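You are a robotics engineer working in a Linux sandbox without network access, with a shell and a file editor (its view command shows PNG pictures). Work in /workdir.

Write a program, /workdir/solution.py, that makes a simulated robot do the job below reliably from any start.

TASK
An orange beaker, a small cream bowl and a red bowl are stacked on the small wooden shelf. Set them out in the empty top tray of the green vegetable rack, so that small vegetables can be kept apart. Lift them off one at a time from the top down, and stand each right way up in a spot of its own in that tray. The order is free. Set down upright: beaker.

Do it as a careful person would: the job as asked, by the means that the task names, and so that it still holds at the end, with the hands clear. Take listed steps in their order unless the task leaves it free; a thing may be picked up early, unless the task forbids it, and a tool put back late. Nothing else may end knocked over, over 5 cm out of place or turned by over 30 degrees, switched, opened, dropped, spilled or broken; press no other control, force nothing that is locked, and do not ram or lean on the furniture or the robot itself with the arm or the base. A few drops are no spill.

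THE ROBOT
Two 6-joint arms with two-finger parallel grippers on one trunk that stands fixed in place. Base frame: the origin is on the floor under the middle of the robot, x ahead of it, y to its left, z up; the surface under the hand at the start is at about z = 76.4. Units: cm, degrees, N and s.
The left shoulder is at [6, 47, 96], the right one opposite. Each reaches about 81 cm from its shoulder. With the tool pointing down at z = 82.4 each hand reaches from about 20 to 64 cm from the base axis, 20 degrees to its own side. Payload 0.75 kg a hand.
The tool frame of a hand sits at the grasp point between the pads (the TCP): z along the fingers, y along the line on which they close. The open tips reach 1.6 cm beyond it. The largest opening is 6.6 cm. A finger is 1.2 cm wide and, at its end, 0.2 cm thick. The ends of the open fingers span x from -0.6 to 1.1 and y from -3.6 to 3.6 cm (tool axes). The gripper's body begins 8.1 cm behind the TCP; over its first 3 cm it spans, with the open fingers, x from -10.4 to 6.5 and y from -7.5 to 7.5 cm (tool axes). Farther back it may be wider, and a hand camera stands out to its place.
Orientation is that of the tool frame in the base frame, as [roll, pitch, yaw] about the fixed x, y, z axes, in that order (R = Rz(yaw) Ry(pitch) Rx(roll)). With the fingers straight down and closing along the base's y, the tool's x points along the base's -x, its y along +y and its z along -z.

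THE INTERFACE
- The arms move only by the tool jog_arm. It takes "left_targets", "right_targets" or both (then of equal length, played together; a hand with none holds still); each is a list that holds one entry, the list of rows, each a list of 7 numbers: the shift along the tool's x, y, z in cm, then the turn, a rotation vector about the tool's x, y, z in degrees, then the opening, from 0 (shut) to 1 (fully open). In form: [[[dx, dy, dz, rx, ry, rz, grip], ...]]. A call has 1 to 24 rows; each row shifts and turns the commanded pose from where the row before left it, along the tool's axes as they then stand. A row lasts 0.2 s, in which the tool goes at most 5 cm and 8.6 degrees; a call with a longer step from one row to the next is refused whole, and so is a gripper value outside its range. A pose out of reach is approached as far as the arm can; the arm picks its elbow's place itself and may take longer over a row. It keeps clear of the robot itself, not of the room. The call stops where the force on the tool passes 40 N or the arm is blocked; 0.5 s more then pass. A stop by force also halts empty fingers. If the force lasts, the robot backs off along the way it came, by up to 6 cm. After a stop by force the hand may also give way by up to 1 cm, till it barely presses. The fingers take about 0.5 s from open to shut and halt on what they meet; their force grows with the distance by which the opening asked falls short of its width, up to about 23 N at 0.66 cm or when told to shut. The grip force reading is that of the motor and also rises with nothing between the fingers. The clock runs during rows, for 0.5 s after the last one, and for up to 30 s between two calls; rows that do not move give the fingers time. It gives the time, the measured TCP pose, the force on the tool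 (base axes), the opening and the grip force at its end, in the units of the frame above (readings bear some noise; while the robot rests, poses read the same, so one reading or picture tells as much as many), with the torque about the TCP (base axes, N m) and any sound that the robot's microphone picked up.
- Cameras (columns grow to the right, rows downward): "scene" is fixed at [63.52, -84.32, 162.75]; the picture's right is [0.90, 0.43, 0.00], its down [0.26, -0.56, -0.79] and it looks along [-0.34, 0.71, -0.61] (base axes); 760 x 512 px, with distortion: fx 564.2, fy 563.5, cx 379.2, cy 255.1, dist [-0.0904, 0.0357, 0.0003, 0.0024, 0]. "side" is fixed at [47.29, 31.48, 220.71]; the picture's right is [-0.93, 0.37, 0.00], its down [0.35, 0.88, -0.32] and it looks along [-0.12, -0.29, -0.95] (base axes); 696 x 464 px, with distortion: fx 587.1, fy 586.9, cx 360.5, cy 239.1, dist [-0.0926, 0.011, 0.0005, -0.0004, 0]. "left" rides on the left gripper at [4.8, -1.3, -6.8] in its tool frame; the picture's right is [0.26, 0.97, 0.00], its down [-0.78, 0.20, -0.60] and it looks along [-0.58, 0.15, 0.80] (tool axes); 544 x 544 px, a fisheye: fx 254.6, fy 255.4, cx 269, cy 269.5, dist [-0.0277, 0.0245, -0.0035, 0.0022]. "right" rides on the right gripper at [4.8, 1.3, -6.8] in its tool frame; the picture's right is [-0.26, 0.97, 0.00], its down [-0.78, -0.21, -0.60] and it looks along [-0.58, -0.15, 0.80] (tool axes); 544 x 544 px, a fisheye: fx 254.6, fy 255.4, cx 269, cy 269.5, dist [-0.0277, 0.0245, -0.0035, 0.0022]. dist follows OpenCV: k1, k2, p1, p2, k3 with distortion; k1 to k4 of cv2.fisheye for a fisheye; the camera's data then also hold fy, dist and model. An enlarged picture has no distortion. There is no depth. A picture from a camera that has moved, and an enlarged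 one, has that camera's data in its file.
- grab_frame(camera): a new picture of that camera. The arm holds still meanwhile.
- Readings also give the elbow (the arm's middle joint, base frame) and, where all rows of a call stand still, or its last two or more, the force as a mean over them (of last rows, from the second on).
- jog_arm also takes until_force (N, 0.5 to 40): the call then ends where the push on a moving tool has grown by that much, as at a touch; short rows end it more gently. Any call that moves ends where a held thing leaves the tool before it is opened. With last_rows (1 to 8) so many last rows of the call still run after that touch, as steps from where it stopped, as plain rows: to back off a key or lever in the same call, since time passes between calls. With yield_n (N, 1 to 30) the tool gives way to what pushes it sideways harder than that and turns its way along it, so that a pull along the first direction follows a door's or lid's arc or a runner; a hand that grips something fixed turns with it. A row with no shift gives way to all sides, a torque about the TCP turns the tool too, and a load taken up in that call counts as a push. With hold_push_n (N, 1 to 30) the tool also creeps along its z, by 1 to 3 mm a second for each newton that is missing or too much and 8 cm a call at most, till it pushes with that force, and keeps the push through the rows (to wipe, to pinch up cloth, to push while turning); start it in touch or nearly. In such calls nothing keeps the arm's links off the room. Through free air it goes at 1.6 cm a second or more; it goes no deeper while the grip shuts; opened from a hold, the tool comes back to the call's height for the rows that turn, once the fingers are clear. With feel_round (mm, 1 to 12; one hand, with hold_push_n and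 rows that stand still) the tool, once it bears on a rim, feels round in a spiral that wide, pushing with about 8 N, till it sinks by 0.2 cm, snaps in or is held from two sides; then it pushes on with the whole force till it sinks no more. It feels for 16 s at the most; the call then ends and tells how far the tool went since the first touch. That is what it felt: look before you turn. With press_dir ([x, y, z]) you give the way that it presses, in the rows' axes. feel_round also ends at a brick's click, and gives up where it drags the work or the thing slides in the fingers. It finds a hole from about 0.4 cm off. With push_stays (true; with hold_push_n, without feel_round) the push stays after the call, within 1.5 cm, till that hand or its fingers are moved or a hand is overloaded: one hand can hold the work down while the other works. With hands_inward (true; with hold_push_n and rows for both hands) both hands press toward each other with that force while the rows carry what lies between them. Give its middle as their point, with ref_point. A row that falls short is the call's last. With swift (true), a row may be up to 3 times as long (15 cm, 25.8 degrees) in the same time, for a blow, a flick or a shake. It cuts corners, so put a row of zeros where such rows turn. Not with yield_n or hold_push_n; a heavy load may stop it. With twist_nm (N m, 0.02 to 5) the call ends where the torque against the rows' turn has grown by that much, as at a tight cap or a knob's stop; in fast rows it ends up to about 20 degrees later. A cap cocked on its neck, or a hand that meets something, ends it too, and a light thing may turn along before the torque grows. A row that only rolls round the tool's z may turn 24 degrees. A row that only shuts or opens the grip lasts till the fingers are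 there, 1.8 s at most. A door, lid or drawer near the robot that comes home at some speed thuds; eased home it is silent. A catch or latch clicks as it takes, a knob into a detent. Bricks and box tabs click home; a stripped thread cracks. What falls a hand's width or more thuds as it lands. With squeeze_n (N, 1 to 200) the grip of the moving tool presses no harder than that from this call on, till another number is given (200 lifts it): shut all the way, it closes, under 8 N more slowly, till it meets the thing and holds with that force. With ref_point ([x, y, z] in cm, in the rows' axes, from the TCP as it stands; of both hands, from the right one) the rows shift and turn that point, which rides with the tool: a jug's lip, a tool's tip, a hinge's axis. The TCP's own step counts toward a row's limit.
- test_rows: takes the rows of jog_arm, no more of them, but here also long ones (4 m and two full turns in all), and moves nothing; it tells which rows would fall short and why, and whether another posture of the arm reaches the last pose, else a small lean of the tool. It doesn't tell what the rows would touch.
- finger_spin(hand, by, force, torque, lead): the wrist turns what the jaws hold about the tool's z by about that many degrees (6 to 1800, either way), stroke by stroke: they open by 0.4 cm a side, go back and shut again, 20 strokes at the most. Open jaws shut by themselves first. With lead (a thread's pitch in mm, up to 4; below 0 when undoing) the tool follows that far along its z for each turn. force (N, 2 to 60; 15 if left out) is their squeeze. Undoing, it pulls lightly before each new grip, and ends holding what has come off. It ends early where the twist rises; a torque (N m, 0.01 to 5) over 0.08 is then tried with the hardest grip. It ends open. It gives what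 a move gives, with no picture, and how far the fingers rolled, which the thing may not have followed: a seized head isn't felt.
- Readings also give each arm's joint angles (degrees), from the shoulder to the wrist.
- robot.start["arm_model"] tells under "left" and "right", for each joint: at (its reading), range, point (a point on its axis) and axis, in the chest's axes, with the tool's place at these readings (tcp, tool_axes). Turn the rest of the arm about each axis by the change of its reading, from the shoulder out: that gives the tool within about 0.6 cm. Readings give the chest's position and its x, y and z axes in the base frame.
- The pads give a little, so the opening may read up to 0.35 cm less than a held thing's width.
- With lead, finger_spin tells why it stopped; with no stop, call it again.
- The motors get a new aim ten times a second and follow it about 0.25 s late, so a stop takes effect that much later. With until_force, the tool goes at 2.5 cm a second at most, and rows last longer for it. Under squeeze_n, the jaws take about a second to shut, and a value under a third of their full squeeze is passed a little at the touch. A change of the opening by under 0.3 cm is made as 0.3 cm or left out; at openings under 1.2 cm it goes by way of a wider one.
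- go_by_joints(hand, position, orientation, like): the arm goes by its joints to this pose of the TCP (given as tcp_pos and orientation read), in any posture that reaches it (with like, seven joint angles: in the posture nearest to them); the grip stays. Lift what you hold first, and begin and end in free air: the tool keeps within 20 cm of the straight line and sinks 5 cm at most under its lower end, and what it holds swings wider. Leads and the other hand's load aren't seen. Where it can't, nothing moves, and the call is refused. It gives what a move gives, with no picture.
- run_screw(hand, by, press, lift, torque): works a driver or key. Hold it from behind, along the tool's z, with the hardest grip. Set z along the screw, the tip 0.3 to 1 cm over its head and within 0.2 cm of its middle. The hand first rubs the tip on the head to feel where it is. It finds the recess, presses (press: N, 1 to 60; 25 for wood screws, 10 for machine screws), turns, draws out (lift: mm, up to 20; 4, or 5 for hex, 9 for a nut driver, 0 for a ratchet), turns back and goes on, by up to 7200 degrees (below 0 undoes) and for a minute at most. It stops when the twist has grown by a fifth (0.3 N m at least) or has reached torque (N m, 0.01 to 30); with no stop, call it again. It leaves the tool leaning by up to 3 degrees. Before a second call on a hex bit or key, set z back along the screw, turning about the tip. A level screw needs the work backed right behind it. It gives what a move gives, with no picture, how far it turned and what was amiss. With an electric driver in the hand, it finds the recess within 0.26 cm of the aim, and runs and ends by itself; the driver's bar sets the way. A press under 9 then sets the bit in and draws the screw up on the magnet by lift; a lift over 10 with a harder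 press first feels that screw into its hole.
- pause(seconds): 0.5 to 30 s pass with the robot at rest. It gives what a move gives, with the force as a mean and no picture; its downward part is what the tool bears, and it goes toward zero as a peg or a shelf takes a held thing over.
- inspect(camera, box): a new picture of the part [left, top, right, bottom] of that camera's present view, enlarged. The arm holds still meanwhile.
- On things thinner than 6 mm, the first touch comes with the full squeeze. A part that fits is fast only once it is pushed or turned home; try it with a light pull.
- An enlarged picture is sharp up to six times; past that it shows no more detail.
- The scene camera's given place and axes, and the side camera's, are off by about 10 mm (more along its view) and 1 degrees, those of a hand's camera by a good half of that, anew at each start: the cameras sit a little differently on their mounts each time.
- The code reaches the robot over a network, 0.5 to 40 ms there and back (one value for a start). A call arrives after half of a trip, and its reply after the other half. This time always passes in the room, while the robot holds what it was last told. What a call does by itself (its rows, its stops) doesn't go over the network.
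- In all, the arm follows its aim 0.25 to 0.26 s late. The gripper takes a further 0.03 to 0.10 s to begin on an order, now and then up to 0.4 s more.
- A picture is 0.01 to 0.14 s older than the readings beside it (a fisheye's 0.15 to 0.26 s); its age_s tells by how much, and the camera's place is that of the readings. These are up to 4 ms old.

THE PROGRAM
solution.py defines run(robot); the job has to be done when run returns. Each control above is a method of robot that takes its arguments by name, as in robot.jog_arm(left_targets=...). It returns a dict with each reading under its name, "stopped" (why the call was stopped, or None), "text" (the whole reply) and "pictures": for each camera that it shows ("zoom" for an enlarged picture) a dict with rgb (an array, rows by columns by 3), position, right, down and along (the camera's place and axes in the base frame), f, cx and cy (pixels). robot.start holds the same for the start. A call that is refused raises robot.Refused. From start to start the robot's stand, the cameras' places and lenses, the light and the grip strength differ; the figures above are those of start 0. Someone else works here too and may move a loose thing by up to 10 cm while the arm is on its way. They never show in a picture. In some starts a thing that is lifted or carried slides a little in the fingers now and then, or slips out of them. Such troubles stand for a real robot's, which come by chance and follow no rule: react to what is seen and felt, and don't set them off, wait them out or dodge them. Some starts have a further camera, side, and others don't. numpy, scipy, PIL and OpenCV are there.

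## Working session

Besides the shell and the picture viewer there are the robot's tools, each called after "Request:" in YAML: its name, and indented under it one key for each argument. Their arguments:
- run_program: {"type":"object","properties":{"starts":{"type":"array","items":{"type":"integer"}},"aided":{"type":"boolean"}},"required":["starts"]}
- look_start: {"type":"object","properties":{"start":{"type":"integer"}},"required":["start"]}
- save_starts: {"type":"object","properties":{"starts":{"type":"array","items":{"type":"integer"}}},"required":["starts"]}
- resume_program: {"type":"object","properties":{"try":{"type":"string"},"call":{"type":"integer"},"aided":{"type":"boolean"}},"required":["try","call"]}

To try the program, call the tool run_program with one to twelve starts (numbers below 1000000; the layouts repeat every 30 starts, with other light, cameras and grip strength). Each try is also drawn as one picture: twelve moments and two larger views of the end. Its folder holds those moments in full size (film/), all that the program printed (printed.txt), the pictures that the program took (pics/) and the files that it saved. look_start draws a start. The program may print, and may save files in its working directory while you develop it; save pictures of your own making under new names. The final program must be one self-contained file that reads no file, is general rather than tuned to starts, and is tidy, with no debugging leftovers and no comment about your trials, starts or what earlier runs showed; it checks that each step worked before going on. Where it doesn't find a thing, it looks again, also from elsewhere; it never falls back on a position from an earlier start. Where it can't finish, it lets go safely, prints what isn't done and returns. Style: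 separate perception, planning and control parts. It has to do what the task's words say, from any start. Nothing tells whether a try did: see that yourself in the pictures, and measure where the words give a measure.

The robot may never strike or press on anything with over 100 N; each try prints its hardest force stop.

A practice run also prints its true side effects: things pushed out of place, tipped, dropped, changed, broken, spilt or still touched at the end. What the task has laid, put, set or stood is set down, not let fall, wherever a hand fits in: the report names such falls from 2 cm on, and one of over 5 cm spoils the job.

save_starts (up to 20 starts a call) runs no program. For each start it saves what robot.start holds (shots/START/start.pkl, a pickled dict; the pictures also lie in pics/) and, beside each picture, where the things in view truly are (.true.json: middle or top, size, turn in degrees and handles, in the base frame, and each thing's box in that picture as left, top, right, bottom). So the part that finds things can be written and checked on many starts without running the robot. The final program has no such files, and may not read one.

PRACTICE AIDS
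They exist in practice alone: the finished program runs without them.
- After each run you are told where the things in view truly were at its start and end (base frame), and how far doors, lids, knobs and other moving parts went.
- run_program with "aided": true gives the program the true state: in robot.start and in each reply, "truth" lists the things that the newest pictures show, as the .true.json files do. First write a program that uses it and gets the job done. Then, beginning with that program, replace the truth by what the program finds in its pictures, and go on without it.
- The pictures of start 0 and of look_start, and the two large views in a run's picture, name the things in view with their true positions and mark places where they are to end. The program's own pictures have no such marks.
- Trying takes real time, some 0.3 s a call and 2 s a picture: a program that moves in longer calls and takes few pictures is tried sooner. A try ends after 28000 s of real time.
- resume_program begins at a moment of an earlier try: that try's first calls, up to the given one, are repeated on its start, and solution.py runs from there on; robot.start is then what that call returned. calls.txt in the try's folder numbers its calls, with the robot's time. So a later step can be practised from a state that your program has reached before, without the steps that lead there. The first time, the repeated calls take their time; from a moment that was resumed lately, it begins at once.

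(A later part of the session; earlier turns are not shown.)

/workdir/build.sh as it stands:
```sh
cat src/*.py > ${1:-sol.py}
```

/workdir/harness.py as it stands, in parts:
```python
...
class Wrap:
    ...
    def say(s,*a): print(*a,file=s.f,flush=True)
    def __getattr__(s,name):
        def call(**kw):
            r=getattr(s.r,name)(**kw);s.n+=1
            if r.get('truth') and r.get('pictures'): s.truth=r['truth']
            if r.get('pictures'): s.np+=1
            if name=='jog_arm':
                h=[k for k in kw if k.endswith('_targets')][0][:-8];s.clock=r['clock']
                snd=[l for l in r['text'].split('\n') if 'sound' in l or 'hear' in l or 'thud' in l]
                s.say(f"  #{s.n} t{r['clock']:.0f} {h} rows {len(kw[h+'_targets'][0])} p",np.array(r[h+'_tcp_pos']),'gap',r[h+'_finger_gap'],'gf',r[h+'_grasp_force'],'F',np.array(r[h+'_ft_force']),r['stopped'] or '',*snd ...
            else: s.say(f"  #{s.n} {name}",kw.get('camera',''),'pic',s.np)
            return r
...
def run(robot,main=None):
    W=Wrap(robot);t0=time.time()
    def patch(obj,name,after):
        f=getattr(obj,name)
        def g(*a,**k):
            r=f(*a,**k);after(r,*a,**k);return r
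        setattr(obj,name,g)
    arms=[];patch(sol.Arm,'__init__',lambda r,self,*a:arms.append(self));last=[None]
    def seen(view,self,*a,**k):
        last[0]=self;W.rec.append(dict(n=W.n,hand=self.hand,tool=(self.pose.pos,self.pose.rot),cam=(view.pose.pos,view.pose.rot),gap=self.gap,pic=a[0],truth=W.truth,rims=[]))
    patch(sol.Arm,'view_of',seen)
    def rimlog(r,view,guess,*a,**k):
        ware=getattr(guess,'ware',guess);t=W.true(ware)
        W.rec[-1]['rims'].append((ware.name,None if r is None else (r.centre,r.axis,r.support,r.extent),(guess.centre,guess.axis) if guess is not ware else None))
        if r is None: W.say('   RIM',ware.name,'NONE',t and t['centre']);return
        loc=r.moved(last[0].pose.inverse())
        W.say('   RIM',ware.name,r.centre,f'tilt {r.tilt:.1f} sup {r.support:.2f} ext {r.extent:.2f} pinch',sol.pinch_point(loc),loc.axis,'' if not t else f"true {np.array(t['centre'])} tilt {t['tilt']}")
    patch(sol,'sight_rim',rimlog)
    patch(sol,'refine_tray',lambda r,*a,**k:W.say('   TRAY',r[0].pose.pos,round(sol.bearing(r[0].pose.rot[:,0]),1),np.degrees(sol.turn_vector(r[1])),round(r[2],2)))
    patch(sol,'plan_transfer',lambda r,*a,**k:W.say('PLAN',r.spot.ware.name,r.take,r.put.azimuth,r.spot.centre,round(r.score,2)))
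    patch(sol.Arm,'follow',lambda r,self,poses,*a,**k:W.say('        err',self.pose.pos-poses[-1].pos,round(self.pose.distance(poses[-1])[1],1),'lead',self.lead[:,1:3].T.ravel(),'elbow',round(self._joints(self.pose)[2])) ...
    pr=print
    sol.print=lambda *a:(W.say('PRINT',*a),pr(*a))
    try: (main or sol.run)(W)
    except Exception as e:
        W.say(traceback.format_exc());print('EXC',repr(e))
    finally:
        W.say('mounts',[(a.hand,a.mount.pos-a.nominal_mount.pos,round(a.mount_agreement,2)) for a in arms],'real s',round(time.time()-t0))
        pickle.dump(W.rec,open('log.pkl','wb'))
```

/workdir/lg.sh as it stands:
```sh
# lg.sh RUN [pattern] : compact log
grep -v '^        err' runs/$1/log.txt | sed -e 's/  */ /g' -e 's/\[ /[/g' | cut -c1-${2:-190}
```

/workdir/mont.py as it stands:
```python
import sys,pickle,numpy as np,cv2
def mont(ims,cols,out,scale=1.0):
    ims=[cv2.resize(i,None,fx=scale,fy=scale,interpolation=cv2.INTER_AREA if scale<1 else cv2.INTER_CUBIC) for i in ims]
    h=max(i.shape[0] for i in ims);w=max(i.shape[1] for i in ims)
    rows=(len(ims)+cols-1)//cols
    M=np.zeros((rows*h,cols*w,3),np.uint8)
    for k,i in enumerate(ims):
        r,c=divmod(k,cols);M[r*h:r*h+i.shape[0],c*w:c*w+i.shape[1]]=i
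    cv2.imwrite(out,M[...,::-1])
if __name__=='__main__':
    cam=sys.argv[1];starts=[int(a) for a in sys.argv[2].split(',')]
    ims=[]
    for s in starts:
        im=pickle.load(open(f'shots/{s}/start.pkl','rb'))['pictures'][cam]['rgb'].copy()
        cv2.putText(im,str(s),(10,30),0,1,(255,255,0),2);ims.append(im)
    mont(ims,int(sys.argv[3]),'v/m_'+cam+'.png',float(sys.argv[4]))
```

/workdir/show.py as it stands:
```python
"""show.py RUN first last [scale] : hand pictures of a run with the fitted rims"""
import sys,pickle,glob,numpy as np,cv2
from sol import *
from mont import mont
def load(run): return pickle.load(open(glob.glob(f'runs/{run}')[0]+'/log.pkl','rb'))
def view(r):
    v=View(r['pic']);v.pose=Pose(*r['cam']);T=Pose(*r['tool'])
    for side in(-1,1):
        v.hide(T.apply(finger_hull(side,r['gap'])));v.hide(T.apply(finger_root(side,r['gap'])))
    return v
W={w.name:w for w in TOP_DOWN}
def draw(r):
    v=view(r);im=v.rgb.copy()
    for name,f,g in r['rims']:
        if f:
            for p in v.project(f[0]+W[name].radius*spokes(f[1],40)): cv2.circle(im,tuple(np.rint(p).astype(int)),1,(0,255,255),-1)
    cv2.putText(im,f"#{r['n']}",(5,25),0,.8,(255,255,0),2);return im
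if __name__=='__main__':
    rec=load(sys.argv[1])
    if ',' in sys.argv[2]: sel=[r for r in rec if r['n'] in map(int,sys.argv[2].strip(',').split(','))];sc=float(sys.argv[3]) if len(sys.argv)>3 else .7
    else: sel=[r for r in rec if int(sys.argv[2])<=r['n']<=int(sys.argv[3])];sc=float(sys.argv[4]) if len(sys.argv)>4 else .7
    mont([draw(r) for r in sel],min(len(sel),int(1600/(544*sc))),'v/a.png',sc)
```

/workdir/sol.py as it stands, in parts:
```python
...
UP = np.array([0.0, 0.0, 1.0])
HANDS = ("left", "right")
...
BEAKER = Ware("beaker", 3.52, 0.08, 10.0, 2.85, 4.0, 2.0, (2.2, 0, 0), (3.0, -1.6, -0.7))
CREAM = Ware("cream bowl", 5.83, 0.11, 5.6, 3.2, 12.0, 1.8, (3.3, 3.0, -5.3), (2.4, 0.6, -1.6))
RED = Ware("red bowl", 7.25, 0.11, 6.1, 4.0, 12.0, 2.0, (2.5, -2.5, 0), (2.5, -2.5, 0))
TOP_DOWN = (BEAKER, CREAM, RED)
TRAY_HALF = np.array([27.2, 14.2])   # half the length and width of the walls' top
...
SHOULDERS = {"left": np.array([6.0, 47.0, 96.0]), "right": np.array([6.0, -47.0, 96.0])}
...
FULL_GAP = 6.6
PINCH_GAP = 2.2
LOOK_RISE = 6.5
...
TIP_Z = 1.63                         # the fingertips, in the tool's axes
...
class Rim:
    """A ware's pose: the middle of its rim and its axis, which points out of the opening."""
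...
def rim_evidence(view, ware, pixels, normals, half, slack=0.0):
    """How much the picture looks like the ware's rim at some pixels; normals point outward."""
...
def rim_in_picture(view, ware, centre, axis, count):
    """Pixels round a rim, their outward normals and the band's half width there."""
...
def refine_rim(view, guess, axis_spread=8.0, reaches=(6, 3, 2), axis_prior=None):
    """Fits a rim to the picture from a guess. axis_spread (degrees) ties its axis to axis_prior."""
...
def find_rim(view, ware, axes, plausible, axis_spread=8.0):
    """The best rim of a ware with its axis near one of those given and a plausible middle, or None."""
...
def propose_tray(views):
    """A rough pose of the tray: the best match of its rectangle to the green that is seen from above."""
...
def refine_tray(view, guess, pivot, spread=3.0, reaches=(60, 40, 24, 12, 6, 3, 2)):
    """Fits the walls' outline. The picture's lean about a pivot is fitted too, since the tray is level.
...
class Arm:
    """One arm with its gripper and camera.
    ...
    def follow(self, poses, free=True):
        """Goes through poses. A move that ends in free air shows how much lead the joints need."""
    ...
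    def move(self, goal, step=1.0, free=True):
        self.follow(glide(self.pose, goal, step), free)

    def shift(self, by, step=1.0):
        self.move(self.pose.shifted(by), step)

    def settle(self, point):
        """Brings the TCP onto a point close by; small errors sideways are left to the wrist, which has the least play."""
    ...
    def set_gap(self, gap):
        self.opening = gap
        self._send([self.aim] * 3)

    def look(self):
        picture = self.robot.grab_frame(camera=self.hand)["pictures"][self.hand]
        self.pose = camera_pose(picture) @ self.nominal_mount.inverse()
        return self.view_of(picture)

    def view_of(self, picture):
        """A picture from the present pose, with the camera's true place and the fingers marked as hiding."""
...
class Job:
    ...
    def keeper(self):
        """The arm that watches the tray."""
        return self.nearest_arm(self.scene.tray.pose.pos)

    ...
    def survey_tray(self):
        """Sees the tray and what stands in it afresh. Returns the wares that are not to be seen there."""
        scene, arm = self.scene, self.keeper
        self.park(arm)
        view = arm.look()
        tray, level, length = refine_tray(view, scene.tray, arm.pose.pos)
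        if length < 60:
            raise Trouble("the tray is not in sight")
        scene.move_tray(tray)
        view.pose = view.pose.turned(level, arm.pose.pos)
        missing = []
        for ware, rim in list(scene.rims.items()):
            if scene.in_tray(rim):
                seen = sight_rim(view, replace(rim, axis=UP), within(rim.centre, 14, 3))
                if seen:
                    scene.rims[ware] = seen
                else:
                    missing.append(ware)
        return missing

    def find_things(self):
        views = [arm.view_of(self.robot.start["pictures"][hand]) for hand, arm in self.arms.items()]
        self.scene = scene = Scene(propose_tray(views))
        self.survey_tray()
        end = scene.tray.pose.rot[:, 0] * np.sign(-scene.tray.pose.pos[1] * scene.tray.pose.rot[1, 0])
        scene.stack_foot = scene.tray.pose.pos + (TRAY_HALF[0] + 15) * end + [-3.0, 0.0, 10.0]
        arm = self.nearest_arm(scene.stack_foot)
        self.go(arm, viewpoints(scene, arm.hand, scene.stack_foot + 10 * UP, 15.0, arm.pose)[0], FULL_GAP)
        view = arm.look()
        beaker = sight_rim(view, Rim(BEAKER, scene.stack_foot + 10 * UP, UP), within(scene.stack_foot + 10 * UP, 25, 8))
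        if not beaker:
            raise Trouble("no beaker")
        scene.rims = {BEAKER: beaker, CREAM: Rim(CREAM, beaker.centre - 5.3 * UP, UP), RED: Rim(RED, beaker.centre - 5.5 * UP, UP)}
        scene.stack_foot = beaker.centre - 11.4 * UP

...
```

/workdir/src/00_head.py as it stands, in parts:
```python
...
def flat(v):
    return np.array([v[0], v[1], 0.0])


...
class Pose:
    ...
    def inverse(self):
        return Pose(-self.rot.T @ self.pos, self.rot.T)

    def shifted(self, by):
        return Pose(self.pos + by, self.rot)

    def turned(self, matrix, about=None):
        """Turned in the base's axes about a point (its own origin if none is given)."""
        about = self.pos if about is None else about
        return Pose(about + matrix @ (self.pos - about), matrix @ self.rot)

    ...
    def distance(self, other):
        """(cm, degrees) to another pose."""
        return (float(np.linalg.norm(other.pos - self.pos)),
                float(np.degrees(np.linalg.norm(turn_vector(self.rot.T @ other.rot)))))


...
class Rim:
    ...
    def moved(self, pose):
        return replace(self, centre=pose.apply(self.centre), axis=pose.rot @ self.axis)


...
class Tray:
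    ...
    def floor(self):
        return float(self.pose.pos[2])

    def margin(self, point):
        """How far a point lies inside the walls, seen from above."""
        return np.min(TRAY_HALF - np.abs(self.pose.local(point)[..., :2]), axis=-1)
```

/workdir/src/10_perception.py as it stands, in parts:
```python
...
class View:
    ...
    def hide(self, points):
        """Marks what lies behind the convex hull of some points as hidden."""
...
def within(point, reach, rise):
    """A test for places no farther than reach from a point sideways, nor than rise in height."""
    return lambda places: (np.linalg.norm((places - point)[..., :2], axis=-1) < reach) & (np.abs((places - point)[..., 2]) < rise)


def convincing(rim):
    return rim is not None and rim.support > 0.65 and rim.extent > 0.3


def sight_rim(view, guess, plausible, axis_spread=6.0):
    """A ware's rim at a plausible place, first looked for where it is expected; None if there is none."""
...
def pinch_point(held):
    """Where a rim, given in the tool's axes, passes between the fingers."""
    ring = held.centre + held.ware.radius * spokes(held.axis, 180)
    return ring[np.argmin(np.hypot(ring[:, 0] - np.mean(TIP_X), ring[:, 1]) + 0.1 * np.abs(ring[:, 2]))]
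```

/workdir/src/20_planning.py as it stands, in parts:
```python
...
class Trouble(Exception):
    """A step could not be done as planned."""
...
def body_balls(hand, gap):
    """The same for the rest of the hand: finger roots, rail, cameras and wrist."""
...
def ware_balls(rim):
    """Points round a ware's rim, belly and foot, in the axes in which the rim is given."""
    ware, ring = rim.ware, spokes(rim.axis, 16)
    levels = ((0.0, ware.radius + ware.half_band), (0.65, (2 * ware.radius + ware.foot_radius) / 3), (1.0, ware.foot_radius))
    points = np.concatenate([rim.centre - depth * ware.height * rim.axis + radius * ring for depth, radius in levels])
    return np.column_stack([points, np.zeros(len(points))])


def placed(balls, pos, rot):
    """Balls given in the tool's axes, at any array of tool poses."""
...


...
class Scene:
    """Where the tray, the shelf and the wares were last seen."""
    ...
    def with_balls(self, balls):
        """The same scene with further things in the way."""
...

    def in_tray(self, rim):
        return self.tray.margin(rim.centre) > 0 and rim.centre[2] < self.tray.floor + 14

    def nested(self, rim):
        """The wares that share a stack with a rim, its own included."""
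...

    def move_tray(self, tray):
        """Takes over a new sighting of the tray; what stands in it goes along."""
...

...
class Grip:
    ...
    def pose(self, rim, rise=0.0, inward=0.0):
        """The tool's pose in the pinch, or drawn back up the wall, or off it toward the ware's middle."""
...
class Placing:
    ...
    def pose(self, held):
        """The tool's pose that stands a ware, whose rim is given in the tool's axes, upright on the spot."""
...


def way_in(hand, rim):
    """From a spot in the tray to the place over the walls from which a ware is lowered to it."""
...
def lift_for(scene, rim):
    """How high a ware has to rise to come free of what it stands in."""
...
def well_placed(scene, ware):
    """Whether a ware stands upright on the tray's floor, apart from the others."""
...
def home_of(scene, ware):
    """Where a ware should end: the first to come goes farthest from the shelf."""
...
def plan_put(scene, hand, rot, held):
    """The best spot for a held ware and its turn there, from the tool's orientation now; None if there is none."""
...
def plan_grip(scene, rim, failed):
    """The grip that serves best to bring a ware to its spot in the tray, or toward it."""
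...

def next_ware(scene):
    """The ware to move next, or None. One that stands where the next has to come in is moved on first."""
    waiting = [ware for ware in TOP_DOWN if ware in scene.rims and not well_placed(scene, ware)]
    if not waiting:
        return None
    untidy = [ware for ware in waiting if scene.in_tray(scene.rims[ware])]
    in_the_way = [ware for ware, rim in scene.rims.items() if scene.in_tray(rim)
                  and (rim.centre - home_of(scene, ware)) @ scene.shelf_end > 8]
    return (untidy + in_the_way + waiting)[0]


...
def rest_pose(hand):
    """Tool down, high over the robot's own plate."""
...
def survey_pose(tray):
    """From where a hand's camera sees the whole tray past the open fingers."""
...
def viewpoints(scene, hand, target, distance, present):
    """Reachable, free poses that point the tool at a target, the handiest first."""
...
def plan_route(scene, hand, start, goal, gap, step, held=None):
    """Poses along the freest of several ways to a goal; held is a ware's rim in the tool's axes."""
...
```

```bash
cd /workdir && python3 - <<'EOF'
s=open('src/20_planning.py').read()
s=s.replace('''def next_ware(scene):
    """The ware to move next, or None. One that stands where the next has to come in is moved on first."""''','''def next_ware(scene, movable):
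    """The ware to move next, or None. A movable one that stands where the next has to come in is moved on first."""''')
s=s.replace('''    in_the_way = [ware for ware, rim in scene.rims.items() if scene.in_tray(rim)
                  and (rim.centre - home_of(scene, ware)) @ scene.shelf_end > 8]''','''    in_the_way = [ware for ware in movable if well_placed(scene, ware)
                  and (scene.rims[ware].centre - home_of(scene, ware)) @ scene.shelf_end > 8]''')
open('src/20_planning.py','w').write(s)
EOF
cat > src/40_job.py <<'EOF'

# ======================================================================================
# The job
# ======================================================================================

@dataclass
class Load:
    """A ware in a hand, with its rim in the tool's axes."""
    arm: Arm
    held: Rim


class Job:
    """Looks round, moves one ware at a time, and after any trouble backs off and looks round again."""

    def __init__(self, robot):
        self.robot = robot
        self.arms = {hand: Arm(robot, hand) for hand in HANDS}
        self.scene = None
        self.load = None
        self.failed = {ware: [] for ware in TOP_DOWN}
        self.movable = list(TOP_DOWN)

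    # ---- Getting about

    def other(self, arm):
        return next(other for other in self.arms.values() if other is not arm)

    def nearest_arm(self, point):
        return self.arms[min(HANDS, key=lambda hand: np.linalg.norm(SHOULDERS[hand] - point))]

    @property
    def keeper(self):
        """The arm that watches the tray."""
        return self.nearest_arm(self.scene.tray.pose.pos)

    def go(self, arm, goal, gap, held=None):
        other = self.other(arm)
        beside = placed(body_balls(other.hand, other.gap), other.pose.pos, other.pose.rot)
        route = plan_route(self.scene.with_balls(beside), arm.hand, arm.pose, goal, max(arm.gap, gap), 2.0 if held else 3.0, held)
        arm.opening = gap
        arm.follow(route)

    def park(self, arm):
        goal = survey_pose(self.scene.tray) if arm is self.keeper else rest_pose(arm.hand)
        if arm.pose.distance(goal)[0] > 3 or arm.opening < FULL_GAP:
            self.go(arm, goal, FULL_GAP)

    # ---- Looking round

    def find_tray(self):
        views = [arm.view_of(self.robot.start["pictures"][hand]) for hand, arm in self.arms.items()]
        self.scene = Scene(propose_tray(views))

    def survey_tray(self):
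        """Sees the tray and what stands in it afresh; wares that are no longer to be seen there are forgotten."""
        scene, arm = self.scene, self.keeper
        self.park(arm)
        view = arm.look()
        tray, level, length = refine_tray(view, scene.tray, arm.pose.pos)
        if length < 60:
            raise Trouble("the tray is not in sight")
        scene.move_tray(tray)
        view.pose = view.pose.turned(level, arm.pose.pos)
        for ware in TOP_DOWN:
            known = scene.rims.get(ware)
            if known is None or scene.in_tray(known):
                guess = Rim(ware, tray.pose.pos + ware.height * UP if known is None else known.centre, UP)
                scene.note(ware, sight_rim(view, guess, standing_in(tray, ware)))

    def find_stack(self):
        scene = self.scene
        end = scene.tray.pose.rot[:, 0] * np.sign(-scene.tray.pose.pos[1] * scene.tray.pose.rot[1, 0])
        scene.stack_foot = scene.tray.pose.pos + (TRAY_HALF[0] + 15) * end + [-3.0, 0.0, 10.0]
        arm = self.nearest_arm(scene.stack_foot)
        self.go(arm, viewpoints(scene, arm.hand, scene.stack_foot + 10 * UP, 15.0, arm.pose)[0], FULL_GAP)
        view = arm.look()
        beaker = sight_rim(view, Rim(BEAKER, scene.stack_foot + 10 * UP, UP), within(scene.stack_foot + 10 * UP, 25, 8))
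        if not beaker:
            raise Trouble("no beaker")
        scene.rims = {BEAKER: beaker, CREAM: Rim(CREAM, beaker.centre - 5.3 * UP, UP), RED: Rim(RED, beaker.centre - 5.5 * UP, UP)}
        scene.stack_foot = beaker.centre - 11.4 * UP

    def sight(self, arm, ware, reach):
        """Sees a ware afresh near where it was; what it stands in is taken to have gone along."""
        scene, guess = self.scene, self.scene.rims[ware]
        rim = sight_rim(arm.look(), guess, within(guess.centre, reach, 3.0))
        if rim is None:
            raise Trouble(f"the {ware.name} is not where it was")
        for other in scene.nested(guess):
            scene.rims[other] = replace(scene.rims[other], centre=scene.rims[other].centre + rim.centre - guess.centre)
        scene.rims[ware] = rim
        return rim

    def check_load(self):
        """Sees afresh how the ware sits in the fingers. Returns the picture."""
        arm, held = self.load.arm, self.load.held
        view, guess = arm.look(), held.moved(arm.pose)
        rim = sight_rim(view, guess, within(guess.centre, 4.0, 4.0), 12.0)
        if rim is None or not between_fingers(rim.moved(arm.pose.inverse())):
            self.load = None
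            raise Trouble(f"the {held.ware.name} is not in the hand")
        self.load.held = rim.moved(arm.pose.inverse())
        return view

    # ---- Taking and putting

    def take(self, ware):
        scene = self.scene
        planned = replace(scene.rims[ware], axis=UP)
        grip = plan_grip(scene, planned, self.failed[ware])
        arm = self.arms[grip.hand]
        gap, inward = (1.35, 0.2) if ware is CREAM and RED in scene.nested(planned) else (PINCH_GAP, 0.0)

        def watch():
            rim = self.sight(arm, ware, 14.0)
            if np.linalg.norm(flat(rim.centre - planned.centre)) > 3.0:
                raise Trouble(f"the {ware.name} has been moved")
            return rim

        self.park(self.other(arm))
        self.go(arm, grip.pose(planned).shifted(LOOK_RISE * UP), gap)
        arm.move(grip.pose(watch(), ware.bite + 1.3, inward))
        for _ in range(5):
            rim = watch()
            hover = grip.pose(rim, ware.bite + 1.3, inward).pos
            near = np.linalg.norm(hover - arm.pose.pos) < 0.7
            arm.settle(hover)
            if near:
                break
        else:
            raise Trouble(f"the fingers don't come over the {ware.name}'s rim")
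        entry = grip.pose(rim, ware.bite - 0.5, inward).pos
        arm.move(Pose(entry, arm.pose.rot), 0.5)
        arm.settle(entry)
        arm.move(Pose(grip.pose(rim, 0.0, inward).pos, arm.pose.rot), 0.5, free=False)
        self.sight(arm, ware, 2.0)
        arm.set_gap(0.0)
        rim = self.sight(arm, ware, 2.0)
        self.load = Load(arm, rim.moved(arm.pose.inverse()))
        arm.shift(lift_for(scene, rim) * UP, 0.7)

    def put(self):
        scene, load = self.scene, self.load
        arm, ware = load.arm, load.held.ware
        self.check_load()
        inside = scene.in_tray(scene.rims[ware])
        if arm is not self.keeper:
            self.survey_tray()
        placing = plan_put(scene, arm.hand, arm.pose.rot, load.held)
        if placing is None:
            raise Trouble(f"there is no free spot for the {ware.name}")
        self.go(arm, placing.pose(load.held).shifted(2.5 * UP if inside else way_in(arm.hand, placing.spot)), 0.0, load.held)
        view = self.check_load()
        view.hide(ware_balls(load.held.moved(arm.pose))[:, :3])
        tray, _, length = refine_tray(view, scene.tray, arm.pose.pos, 1.0, (24, 12, 6, 3, 2))
        if length > 20:
            placing = replace(placing, spot=placing.spot.moved(tray.pose @ scene.tray.pose.inverse()))
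            scene.move_tray(tray)
        arm.move(placing.pose(load.held).shifted(1.5 * UP), 0.8)
        self.check_load()
        for n in range(1, 10):
            goal = placing.pose(load.held).shifted((1.3 - 0.35 * n) * UP)
            arm.follow([goal], False)
            if arm.pose.pos[2] - goal.pos[2] > 0.5:
                break
        self.check_load()
        arm.set_gap(PINCH_GAP)
        scene.rims[ware], self.load = load.held.moved(arm.pose), None
        if arm is self.keeper and ware in self.movable:
            self.movable.remove(ware)
        rim = self.sight(arm, ware, 3.0)
        aside = pinch_point(rim.moved(arm.pose.inverse()))[1] * arm.pose.rot[:, 1]
        arm.shift(flat(aside) + (ware.bite + 2.5) * UP, 0.7)
        self.sight(arm, ware, 3.0)

    def run(self):
        self.find_tray()
        self.survey_tray()
        self.find_stack()
        while ware := next_ware(self.scene, self.movable):
            self.take(ware)
            self.put()
        self.park(self.other(self.keeper))
        self.survey_tray()
        print([well_placed(self.scene, ware) for ware in TOP_DOWN])


def run(robot):
    Job(robot).run()
EOF
python3 - <<'EOF'
s=open('/workdir/src/10_perception.py').read()
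s=s.replace('''def convincing(rim):''','''def standing_in(tray, ware):
    """The same for the rim of a ware that stands on the tray's floor."""
    return lambda places: (tray.margin(places) > ware.radius - 2) & (np.abs(places[..., 2] - tray.floor - ware.height) < 3)


def convincing(rim):''')
s+='''

def between_fingers(held):
    _, y, z = pinch_point(held)
    return abs(y) < 0.9 and -3.0 < z < TIP_Z
'''
open('/workdir/src/10_perception.py','w').write(s)
s=open('/workdir/src/20_planning.py').read()
s=s.replace('''    def in_tray(self, rim):''','''    def note(self, ware, rim):
        """Takes over a new sighting of a ware, or forgets it if there is none."""
        if rim is None:
            self.rims.pop(ware, None)
        else:
            self.rims[ware] = rim

    def in_tray(self, rim):''')
open('/workdir/src/20_planning.py','w').write(s)
s=open('/workdir/harness.py').read()
s=s.replace('''    patch(sol,'plan_transfer',lambda r,*a,**k:W.say('PLAN',r.spot.ware.name,r.take,r.put.azimuth,r.spot.centre,round(r.score,2)))''','''    patch(sol,'plan_grip',lambda r,scene,rim,*a,**k:W.say('PLAN',rim.ware.name,r))
    patch(sol,'plan_put',lambda r,*a,**k:sys._getframe(2).f_code.co_name!='plan_grip' and W.say('PUT',r and (r.spot.centre,round(float(r.score),2))))''')
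open('/workdir/harness.py','w').write(s)
EOF
cd /workdir && sh build.sh && python3 -c "import sol"
```

```text
(no output)
```

Request:
run_program:
  starts: [0,4,8]
  aided: true

```text
start 0: the program ran to its end; ended at 136 s after 106 calls; force stops 0; side effects: bowl is still touched; picture: runs/011_start0/film.png
truly, at the start (base frame, cm): beaker middle [39.0, 13.0, 92.9], turned -90.0 degrees; top vegetable tray top [42.0, -31.0, 76.4], turned -90.0 degrees; enamel bowl middle [39.0, 13.0, 90.0], turned -90.0 degrees; enamel bowl middle [39.0, 13.0, 89.5], turned -90.0 degrees; orange lantern button middle [37.6, 36.0, 104.9], slid to -0.0 (shut 0.0, open 0.3); meter key enter middle [53.6, 22.5, 125.4], slid to -0.0 (shut 0.0, open 0.3); rechargeable lantern middle [42.0, 36.0, 111.8], turned -90.0 degrees; meter key nine middle [53.6, 22.5, 129.1], slid to -0.0 (shut 0.0, open 0.3); meter key zero middle [53.6, 26.0, 125.4], slid to -0.0 (shut 0.0, open 0.3); kitchen light switch middle [57.8, 10.0, 130.0], turned to 50.0 degrees (shut 0.0, open 50.0); green lantern button middle [50.1, 20.5, 89.5], slid to -0.0 (shut 0.0, open 0.3); rechargeable lantern middle [54.5, 20.5, 96.4], turned -90.0 degrees; meter key eight middle [53.6, 26.0, 129.1], slid to -0.0 (shut 0.0, open 0.3); meter key six middle [53.6, 22.5, 132.8], slid to -0.0 (shut 0.0, open 0.3); meter key clear middle [53.6, 29.5, 125.4], slid to -0.0 (shut 0.0, open 0.3); meter key five middle [53.6, 26.0, 132.8], slid to -0.0 (shut 0.0, open 0.3)
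truly, at the end (base frame, cm): beaker middle [41.6, -49.4, 81.4], turned -159.0 degrees; top vegetable tray top [42.0, -31.0, 76.4], turned -90.0 degrees; enamel bowl middle [42.4, -31.2, 79.2], turned -91.0 degrees; enamel bowl middle [42.0, -15.5, 80.3], turned -96.0 degrees; orange lantern button middle [37.6, 36.0, 104.9], slid to -0.0 (shut 0.0, open 0.3); rechargeable lantern middle [42.0, 36.0, 111.8], turned -90.0 degrees; meter key zero middle [53.6, 26.0, 125.4], slid to -0.0 (shut 0.0, open 0.3); meter key clear middle [53.6, 29.5, 125.4], slid to -0.0 (shut 0.0, open 0.3); meter key enter middle [53.6, 22.5, 125.4], slid to -0.0 (shut 0.0, open 0.3); meter key eight middle [53.6, 26.0, 129.1], slid to -0.0 (shut 0.0, open 0.3); meter key seven middle [53.6, 29.5, 129.1], slid to -0.0 (shut 0.0, open 0.3); onion middle [41.0, -8.9, 47.4], turned 160.0 degrees; meter key nine middle [53.6, 22.5, 129.1], slid to -0.0 (shut 0.0, open 0.3); onion middle [33.7, -9.9, 47.0], turned -42.0 degrees; meter key five middle [53.6, 26.0, 132.8], slid to -0.0 (shut 0.0, open 0.3); meter key four middle [53.6, 29.5, 132.8], slid to -0.0 (shut 0.0, open 0.3)
truly, parts that move: orange lantern button slides from 0 (shut) to 3 (open) mm: -0 at the start, -0 to -0 on the way, -0 at the end; meter key enter slides from 0 (shut) to 3 (open) mm: -0 at the start, -0 to -0 on the way, -0 at the end; meter key nine slides from 0 (shut) to 3 (open) mm: -0 at the start, -0 to -0 on the way, -0 at the end; meter key zero slides from 0 (shut) to 3 (open) mm: -0 at the start, -0 to -0 on the way, -0 at the end; kitchen light switch turns from 0 (shut) to 50 (open) degrees: 50 at the start, 50 to 50 on the way, 50 at the end; green lantern button slides from 0 (shut) to 3 (open) mm: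 -0 at the start, -0 to -0 on the way, -0 at the end; meter key eight slides from 0 (shut) to 3 (open) mm: -0 at the start, -0 to -0 on the way, -0 at the end; meter key six slides from 0 (shut) to 3 (open) mm: -0 at the start, -0 to -0 on the way, -0 at the end
EXC Trouble('the red bowl is not in the hand')

start 4: the program ran to its end; ended at 161 s after 130 calls; force stops 0; side effects: bowl is still touched; picture: runs/011_start4/film.png
truly, at the start (base frame, cm): beaker middle [39.0, 23.0, 92.9], turned -90.0 degrees; top vegetable tray top [42.0, -21.0, 76.4], turned -90.0 degrees; enamel bowl middle [39.0, 23.0, 90.0], turned -90.0 degrees; enamel bowl middle [39.0, 23.0, 89.5], turned -90.0 degrees; kitchen light switch middle [57.8, 20.0, 130.0], turned to 50.0 degrees (shut 0.0, open 50.0); meter key enter middle [53.6, 32.5, 125.4], slid to -0.0 (shut 0.0, open 0.3); meter key nine middle [53.6, 32.5, 129.1], slid to -0.0 (shut 0.0, open 0.3); meter key zero middle [53.6, 36.0, 125.4], slid to -0.0 (shut 0.0, open 0.3); rechargeable lantern middle [54.5, 30.5, 96.4], turned -90.0 degrees; rechargeable lantern middle [42.0, 46.0, 111.8], turned -90.0 degrees; meter key six middle [53.6, 32.5, 132.8], slid to -0.0 (shut 0.0, open 0.3); meter key three middle [53.6, 32.5, 136.5], slid to -0.0 (shut 0.0, open 0.3); galley light switch middle [57.8, 20.0, 142.0], turned to 50.0 degrees (shut 0.0, open 50.0); meter key two middle [53.6, 36.0, 136.5], slid to -0.0 (shut 0.0, open 0.3)
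truly, at the end (base frame, cm): beaker middle [42.2, -37.5, 81.4], turned -129.0 degrees; top vegetable tray top [42.0, -21.0, 76.4], turned -90.0 degrees; enamel bowl middle [42.0, -23.7, 79.2], turned -130.0 degrees; enamel bowl middle [38.7, 23.0, 89.5], turned -88.0 degrees; rechargeable lantern middle [54.5, 30.5, 96.4], turned -90.0 degrees; rechargeable lantern middle [42.0, 46.0, 111.8], turned -90.0 degrees; meter key enter middle [53.6, 32.5, 125.4], slid to -0.0 (shut 0.0, open 0.3); meter key nine middle [53.6, 32.5, 129.1], slid to -0.0 (shut 0.0, open 0.3)
truly, parts that move: kitchen light switch turns from 0 (shut) to 50 (open) degrees: 50 at the start, 50 to 50 on the way, 50 at the end; meter key enter slides from 0 (shut) to 3 (open) mm: -0 at the start, -0 to -0 on the way, -0 at the end; meter key nine slides from 0 (shut) to 3 (open) mm: -0 at the start, -0 to -0 on the way, -0 at the end; meter key zero slides from 0 (shut) to 3 (open) mm: -0 at the start, -0 to -0 on the way, -0 at the end; meter key six slides from 0 (shut) to 3 (open) mm: -0 at the start, -0 to -0 on the way, -0 at the end; meter key three slides from 0 (shut) to 3 (open) mm: -0 at the start, -0 to -0 on the way, -0 at the end; galley light switch turns from 0 (shut) to 50 (open) degrees: 50 at the start, 50 to 50 on the way, 50 at the end; meter key two slides from 0 (shut) to 3 (open) mm: -0 at the start, -0 to -0 on the way, -0 at the end
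EXC Trouble('the red bowl is not where it was')

start 8: the program ran to its end; ended at 5 s after 4 calls; force stops 0; side effects: none; picture: runs/011_start8/film.png
truly, at the start (base frame, cm): beaker middle [39.0, 18.0, 92.9], turned -90.0 degrees; top vegetable tray top [42.0, -26.0, 76.4], turned -90.0 degrees; enamel bowl middle [39.0, 18.0, 90.0], turned -90.0 degrees; enamel bowl middle [39.0, 18.0, 89.5], turned -90.0 degrees; kitchen light switch middle [57.8, 15.0, 130.0], turned to 50.0 degrees (shut 0.0, open 50.0); meter key enter middle [53.6, 27.5, 125.4], slid to -0.0 (shut 0.0, open 0.3); meter key nine middle [53.6, 27.5, 129.1], slid to -0.0 (shut 0.0, open 0.3); orange lantern button middle [37.6, 41.0, 104.9], slid to -0.0 (shut 0.0, open 0.3); meter key zero middle [53.6, 31.0, 125.4], slid to -0.0 (shut 0.0, open 0.3); rechargeable lantern middle [42.0, 41.0, 111.8], turned -90.0 degrees; green lantern button middle [50.1, 25.5, 89.5], slid to -0.0 (shut 0.0, open 0.3); rechargeable lantern middle [54.5, 25.5, 96.4], turned -90.0 degrees; meter key six middle [53.6, 27.5, 132.8], slid to -0.0 (shut 0.0, open 0.3); meter key eight middle [53.6, 31.0, 129.1], slid to -0.0 (shut 0.0, open 0.3); meter key clear middle [53.6, 34.5, 125.4], slid to -0.0 (shut 0.0, open 0.3); meter key five middle [53.6, 31.0, 132.8], slid to -0.0 (shut 0.0, open 0.3)
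truly, at the end (base frame, cm): beaker middle [39.0, 18.0, 92.9], turned -90.0 degrees; top vegetable tray top [42.0, -26.0, 76.4], turned -90.0 degrees; enamel bowl middle [39.0, 18.0, 90.0], turned -90.0 degrees; enamel bowl middle [39.0, 18.0, 89.5], turned -90.0 degrees; meter key enter middle [53.6, 27.5, 125.4], slid to -0.0 (shut 0.0, open 0.3); orange lantern button middle [37.6, 41.0, 104.9], slid to -0.0 (shut 0.0, open 0.3); rechargeable lantern middle [42.0, 41.0, 111.8], turned -90.0 degrees; rechargeable lantern middle [54.5, 25.5, 96.4], turned -90.0 degrees; green lantern button middle [50.1, 25.5, 89.5], slid to -0.0 (shut 0.0, open 0.3); meter key zero middle [53.6, 31.0, 125.4], slid to -0.0 (shut 0.0, open 0.3); meter key nine middle [53.6, 27.5, 129.1], slid to -0.0 (shut 0.0, open 0.3); kitchen light switch middle [57.8, 15.0, 130.0], turned to 50.0 degrees (shut 0.0, open 50.0); meter key eight middle [53.6, 31.0, 129.1], slid to -0.0 (shut 0.0, open 0.3); meter key clear middle [53.6, 34.5, 125.4], slid to -0.0 (shut 0.0, open 0.3); meter key six middle [53.6, 27.5, 132.8], slid to -0.0 (shut 0.0, open 0.3); meter key seven middle [53.6, 34.5, 129.1], slid to -0.0 (shut 0.0, open 0.3)
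truly, parts that move: kitchen light switch turns from 0 (shut) to 50 (open) degrees: 50 at the start, 50 to 50 on the way, 50 at the end; meter key enter slides from 0 (shut) to 3 (open) mm: -0 at the start, -0 to -0 on the way, -0 at the end; meter key nine slides from 0 (shut) to 3 (open) mm: -0 at the start, -0 to -0 on the way, -0 at the end; orange lantern button slides from 0 (shut) to 3 (open) mm: -0 at the start, -0 to -0 on the way, -0 at the end; meter key zero slides from 0 (shut) to 3 (open) mm: -0 at the start, -0 to -0 on the way, -0 at the end; green lantern button slides from 0 (shut) to 3 (open) mm: -0 at the start, -0 to -0 on the way, -0 at the end; meter key six slides from 0 (shut) to 3 (open) mm: -0 at the start, -0 to -0 on the way, -0 at the end; meter key eight slides from 0 (shut) to 3 (open) mm: -0 at the start, -0 to -0 on the way, -0 at the end
EXC Trouble('no beaker')
```

```bash
cd /workdir && sh lg.sh 011_start0 | sed -n '/PLAN cream/,$p' | grep -v -e grab_frame -e '^ File' | cut -c1-170; echo; sh lg.sh 011_start4 | sed -n '/PLAN red/,$p' | grep -v -e grab_frame | head -24; sh lg.sh 011_start8 | head; python3 show.py 011_start8 0 4
```

```text
PLAN cream bowl Grip(hand='right', azimuth=195, lean=30)
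 #63 t85 right rows 22 p [33.11 12.2 98.56] gap 1.33 gf 0.1 F [-15.5 -30.7 -9. ] 
 RIM cream bowl [38.71 13.97 92.86] tilt 2.8 sup 0.97 ext 0.97 pinch [0.18 0.52 6.65] [-0.46 -0.17 -0.87] true [39. 13. 90.] tilt 0
 #65 t87 right rows 5 p [32.77 12.38 94.93] gap 1.33 gf 0.1 F [14.9 27.1 2.8] 
 RIM cream bowl [38.56 13.54 92.89] tilt 2.9 sup 0.92 ext 0.77 pinch [0.38 0.35 2.37] [-0.48 -0.21 -0.85] true [39. 13. 90.] tilt 0
 #67 t88 right rows 2 p [32.27 11.9 95.49] gap 1.33 gf 0.1 F [15.5 27. 2.2] 
 #68 t89 right rows 2 p [32.24 11.91 95.54] gap 1.33 gf 0.0 F [6. 10.4 -3. ] 
 #69 t90 right rows 2 p [32.47 11.9 95.54] gap 1.33 gf 0.0 F [11. 18.1 0.3] 
 RIM cream bowl [38.59 13.54 92.95] tilt 2.8 sup 0.94 ext 0.79 pinch [0.35 0.09 3.14] [-0.48 -0.22 -0.85] true [39. 13. 90.] tilt 0
 #71 t91 right rows 5 p [32.77 12.21 94.88] gap 1.33 gf 0.1 F [1.2 2.1 5.8] 
 #72 t92 right rows 3 p [32.87 12.11 93.84] gap 1.33 gf 0.0 F [3.3 7.4 5.8] 
 #73 t94 right rows 4 p [33.21 12.28 93.13] gap 1.33 gf 0.0 F [3.4 6.8 8.2] 
 RIM cream bowl [38.49 13.39 92.95] tilt 4.9 sup 0.86 ext 0.64 pinch [0.41 0.53 0.3 ] [-0.49 -0.2 -0.85] true [39. 13. 90.1] tilt 2
 #75 t95 right rows 3 p [33.27 12.25 92.98] gap 0.41 gf 22.9 F [-5.1 -7.7 3. ] 
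 RIM cream bowl [38.67 13.49 92.98] tilt 2.7 sup 1.00 ext 0.56 pinch [0.49 0.29 -0.08] [-0.51 -0.23 -0.83] true [39.3 13.2 90. ] tilt 1
 #77 t98 right rows 12 p [33.37 12.11 99.86] gap 0.37 gf 23.2 F [-15.3 -28.2 -9.6] 
 RIM cream bowl [39.48 13.75 99.38] tilt 1.5 sup 0.71 ext 0.43 pinch [0.36 -0.4 0.48] [-0.48 -0.27 -0.83] true [39.4 12.9 96.6] tilt 3
PUT (array([42.05, -33.02, 82.05]), 0.95)
 #79 t104 right rows 24 p [33.71 -30.14 93.98] gap 0.37 gf 22.9 F [11.2 3.6 -3.3] 
 #80 t106 right rows 4 p [33.67 -35.44 91.56] gap 0.37 gf 23.4 F [2.6 1. 4.4] 
 RIM cream bowl [39.3 -34.09 91.24] tilt 1.1 sup 0.84 ext 0.49 pinch [0.38 0.1 0.16] [-0.48 -0.29 -0.83] true [39.6 -32.9 89.1] tilt 4
 TRAY [42.2 -31.52 76.35] 87.4 [2.02 -0.4 0. ] 12.8
 #82 t109 right rows 12 p [35.93 -34.33 83.74] gap 0.37 gf 22.6 F [-11.3 -1.8 3.5] 
 RIM cream bowl [42.15 -32.72 83.11] tilt 1.2 sup 0.85 ext 0.53 pinch [0.49 -0.47 0.54] [-0.47 -0.28 -0.84] true [42. -31.7 81.2] tilt 4
 #84 t110 right rows 2 p [36.24 -34.55 84.09] gap 0.37 gf 23.2 F [14.3 1.8 -5.9] 
 RIM cream bowl [41.81 -33.23 83.83] tilt 1.2 sup 0.96 ext 0.57 pinch [0.41 0.16 0.12] [-0.48 -0.28 -0.83] true [42.4 -31.9 81.7] tilt 2
 #86 t111 right rows 3 p [36.36 -34.65 84.19] gap 2.18 gf 0.0 F [9.5 1.2 -6.8] 
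 RIM cream bowl [41.92 -32.55 81.31] tilt 3.2 sup 0.94 ext 0.84 pinch [0.48 0.75 2.93] [-0.5 -0.3 -0.81] true [42.4 -31.2 79.2] tilt 0
 #88 t114 right rows 8 p [35.83 -35.08 88.8 ] gap 2.18 gf 0.1 F [-1.3 1.8 -10.8] 
 RIM cream bowl [42.26 -32.69 81.5 ] tilt 3.1 sup 0.99 ext 0.99 pinch [0.05 0.41 8.8 ] [-0.49 -0.3 -0.82] true [42.4 -31.2 79.2] tilt 0
PLAN red bowl Grip(hand='right', azimuth=270, lean=-20)
 #90 t119 right rows 20 p [38.11 6.48 97.9 ] gap 2.18 gf 0.1 F [-14.2 -30.8 -8.7] 
 RIM red bowl [39.01 14.36 93.21] tilt 4.4 sup 0.87 ext 0.63 pinch [0.47 0.14 5.62] [0.3 -0.13 -0.95] true [39. 13. 89.5] tilt 0
 #92 t120 right rows 4 p [38.42 6.42 95.5 ] gap 2.18 gf 0.0 F [14.4 29.5 3.6] 
 RIM red bowl [38.66 14.14 93.26] tilt 4.4 sup 0.86 ext 0.60 pinch [0.37 0.11 3.17] [0.35 -0.21 -0.91] true [39. 13. 89.5] tilt 0
 #94 t122 right rows 2 p [37.94 6.18 95.29] gap 2.18 gf 0.0 F [5. 11. -3.9] 
 #95 t123 right rows 5 p [38.04 6.59 93.52] gap 2.18 gf 0.1 F [2.1 1.7 5.1] 
 #96 t124 right rows 2 p [38.06 6.63 93.52] gap 2.18 gf 0.0 F [1.9 1.8 4.4] 
 #97 t125 right rows 4 p [38.09 7.18 92.34] gap 2.18 gf 0.1 F [-4.8 -10.8 2.8] 
 RIM red bowl [38.55 13.97 93.09] tilt 4.4 sup 0.91 ext 0.62 pinch [0.55 0.3 -0.14] [0.33 -0.2 -0.92] true [39. 13. 89.5] tilt 0
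 #99 t127 right rows 3 p [38.07 7.19 92.25] gap 0.37 gf 23.2 F [-5.9 -12. 0.7] 
 RIM red bowl [39.47 14.14 93.02] tilt 6.0 sup 0.91 ext 0.51 pinch [0.42 0.13 0.1 ] [0.33 -0.17 -0.93] true [39.8 13.1 89.6] tilt 1
 #101 t128 right rows 5 p [37.94 7.06 93.96] gap 0.37 gf 22.9 F [-1.6 -3.6 -10.4] 
 RIM red bowl [39.11 14.09 94.17] tilt 2.6 sup 0.91 ext 0.49 pinch [0.43 0.11 -0.01] [0.31 -0.24 -0.92] true [39.5 12.8 90.7] tilt 4
PUT (array([42.39, -15.02, 82.55]), 0.7)
 #103 t133 right rows 20 p [38.84 -24.02 91.92] gap 0.37 gf 23.0 F [11.9 10.2 -1.8] 
 RIM red bowl [40. -17.01 92.16] tilt 1.5 sup 0.70 ext 0.38 pinch [0.42 0.11 -0.05] [0.31 -0.25 -0.92] true [39.8 -17.6 88.6] tilt 3
 TRAY [42.09 -31.02 76.98] 88.7 [-2.1 2.16 0. ] 28.0
 #105 t136 right rows 12 p [41.16 -21.86 83.71] gap 0.37 gf 22.7 F [-11.9 -8.6 2.8] 
 RIM red bowl NONE [42.0, -15.5, 80.3]
Traceback (most recent call last):
sol.Trouble: the red bowl is not in the hand

mounts [('left', array([0.64, -0.2 , 0.21]), 0.95), ('right', array([0.55, 0.4 , -0.39]), 0.97)] real s 157

PLAN red bowl Grip(hand='left', azimuth=210, lean=0)
 #121 t151 right rows 22 p [41.25 -21.27 109.01] gap 6.6 gf 0.2 F [-15.2 -10. -10.3] 
 #122 t154 left rows 10 p [32.69 19.33 99.16] gap 2.24 gf 0.1 F [-8.7 9.7 -2.2] 
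 RIM red bowl [38.45 23.53 92.43] tilt 1.7 sup 0.80 ext 0.64 pinch [0.42 -1.43 6.42] [-0.03 0.22 -0.98] true [38.9 23. 89.5] tilt 0
 #124 t156 left rows 5 p [31.95 19.31 95.53] gap 2.24 gf 0.1 F [1.3 -0.2 4.7] 
 RIM red bowl [38.5 23.58 92.36] tilt 1.6 sup 0.76 ext 0.59 pinch [0.55 -0.04 3.09] [-0. 0.21 -0.98] true [38.9 23. 89.5] tilt 0
 #126 t158 left rows 5 p [32.28 19.44 93.68] gap 2.24 gf 0.1 F [0.3 -1.6 6.5] 
 #127 t159 left rows 5 p [32.52 19.72 92.13] gap 2.24 gf 0.0 F [0.5 -1.3 5.9] 
 RIM red bowl [38.66 23.65 92.33] tilt 1.6 sup 0.80 ext 0.44 pinch [0.33 0.09 -0.29] [0. 0.22 -0.98] true [38.9 23. 89.5] tilt 0
 #129 t161 left rows 3 p [32.7 19.75 92.16] gap 0.28 gf 29.1 F [0.5 -1.2 8.9] 
 RIM red bowl NONE [38.7, 23.0, 89.5]
Traceback (most recent call last):
 File "/workdir/harness.py", line 51, in run
 try: (main or sol.run)(W)
 ~~~~~~~~~~~~~~~~~^^^
 File "/workdir/sol.py", line 1285, in run
 Job(robot).run()
 ~~~~~~~~~~~~~~^^
 File "/workdir/sol.py", line 1277, in run
 self.take(ware)
 ~~~~~~~~~^^^^^^
 File "/workdir/sol.py", line 1234, in take
 rim = self.sight(arm, ware, 2.0)
 File "/workdir/sol.py", line 1184, in sight
 #1 t2 right rows 5 p [39.1 -23.93 109.12] gap 6.6 gf 0.0 F [16.6 12.2 7.6] 
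Traceback (most recent call last):
```

View /workdir/v/a.png

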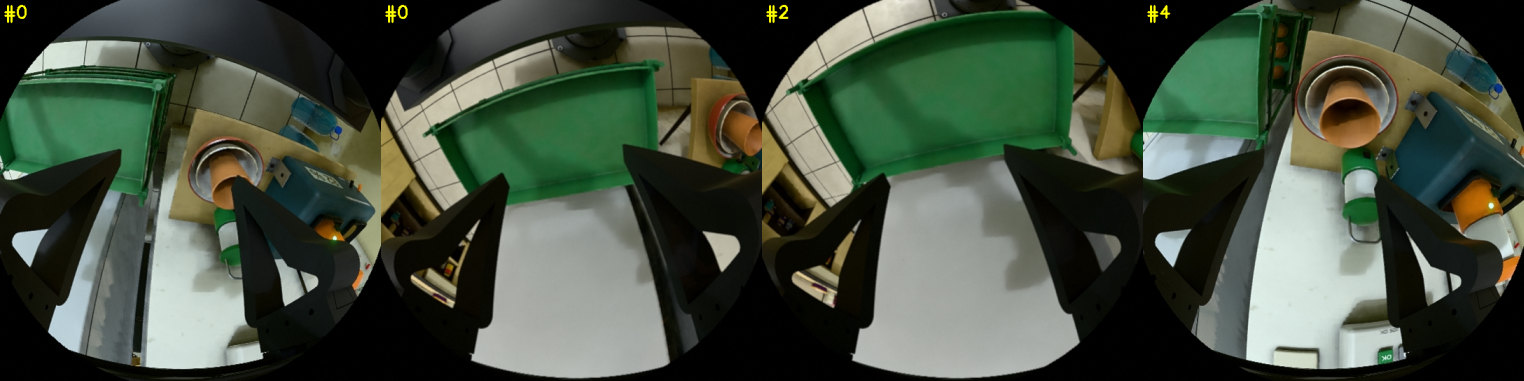

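```bash
cd /workdir && cat > t21.py <<'EOF'
from show import *
np.set_printoptions(precision=2,suppress=True,linewidth=200)
def draw_fit(v,r):
    im=v.rgb.copy();im[v.clear==0]//=2
    count=120;px,nrm,half=rim_in_picture(v,r.ware,r.centre,r.axis,count)
    ev=rim_evidence(v,r.ware,px,nrm,half)
    lo=np.clip(px.min(0)-25,0,543).astype(int);hi=np.clip(px.max(0)+25,0,543).astype(int)
    sc=520/max(hi-lo);im=cv2.resize(im[lo[1]:hi[1],lo[0]:hi[0]],None,fx=sc,fy=sc,interpolation=cv2.INTER_CUBIC)
    for p,n,e in zip(px,nrm,ev):
        q=(p-lo+.5)*sc+n*14;cv2.circle(im,tuple(np.rint(q).astype(int)),2,(0,255,0) if e>0.2 else (255,0,255),-1)
    return im
if __name__=='__main__':
  ims=[]
  for run,n in (('011_start8',4),('011_start0',106),('011_start4',130),('011_start0',104),('011_start4',125),('011_start0',78)):
    r=[r for r in load(run) if r['n']==n][0];v=view(r);name,f,g=r['rims'][-1];G=Rim(W[name],*g)
    a=refine_rim(v,G,6,(10,6,3,2));b=find_rim(v,G.ware,[UP],within(G.centre,14,6))
    print(run,n,a.centre,a.support,a.extent,b and (b.centre,b.support,b.extent))
    ims.append(draw_fit(v,b if n==4 else a))
  mont(ims,3,'v/a.png',1.0)
EOF
python3 t21.py
```

```text
011_start8 4 [37.5  14.27 95.41] 0.13333333333333333 0.13333333333333333 (array([38.23, 17.86, 97.3 ]), 0.44166666666666665, 0.44166666666666665)
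011_start0 106 [ 42.23 -15.03  84.06] 0.640625 0.3416666666666667 (array([ 42.26, -14.97,  83.94]), 0.640625, 0.3416666666666667)
011_start4 130 [38.61 23.94 92.1 ] 0.6744186046511628 0.24166666666666667 (array([38.48, 23.76, 92.28]), 0.6744186046511628, 0.24166666666666667)
011_start0 104 [ 40.   -17.01  92.16] 0.703125 0.375 (array([ 40.02, -16.99,  92.13]), 0.703125, 0.375)
011_start4 125 [38.5  23.58 92.36] 0.7634408602150538 0.5916666666666667 (array([38.5 , 23.58, 92.37]), 0.7526881720430108, 0.5833333333333334)
011_start0 78 [39.46 13.74 99.38] 0.6944444444444444 0.4166666666666667 (array([39.48, 13.75, 99.38]), 0.6805555555555556, 0.4083333333333333)
```

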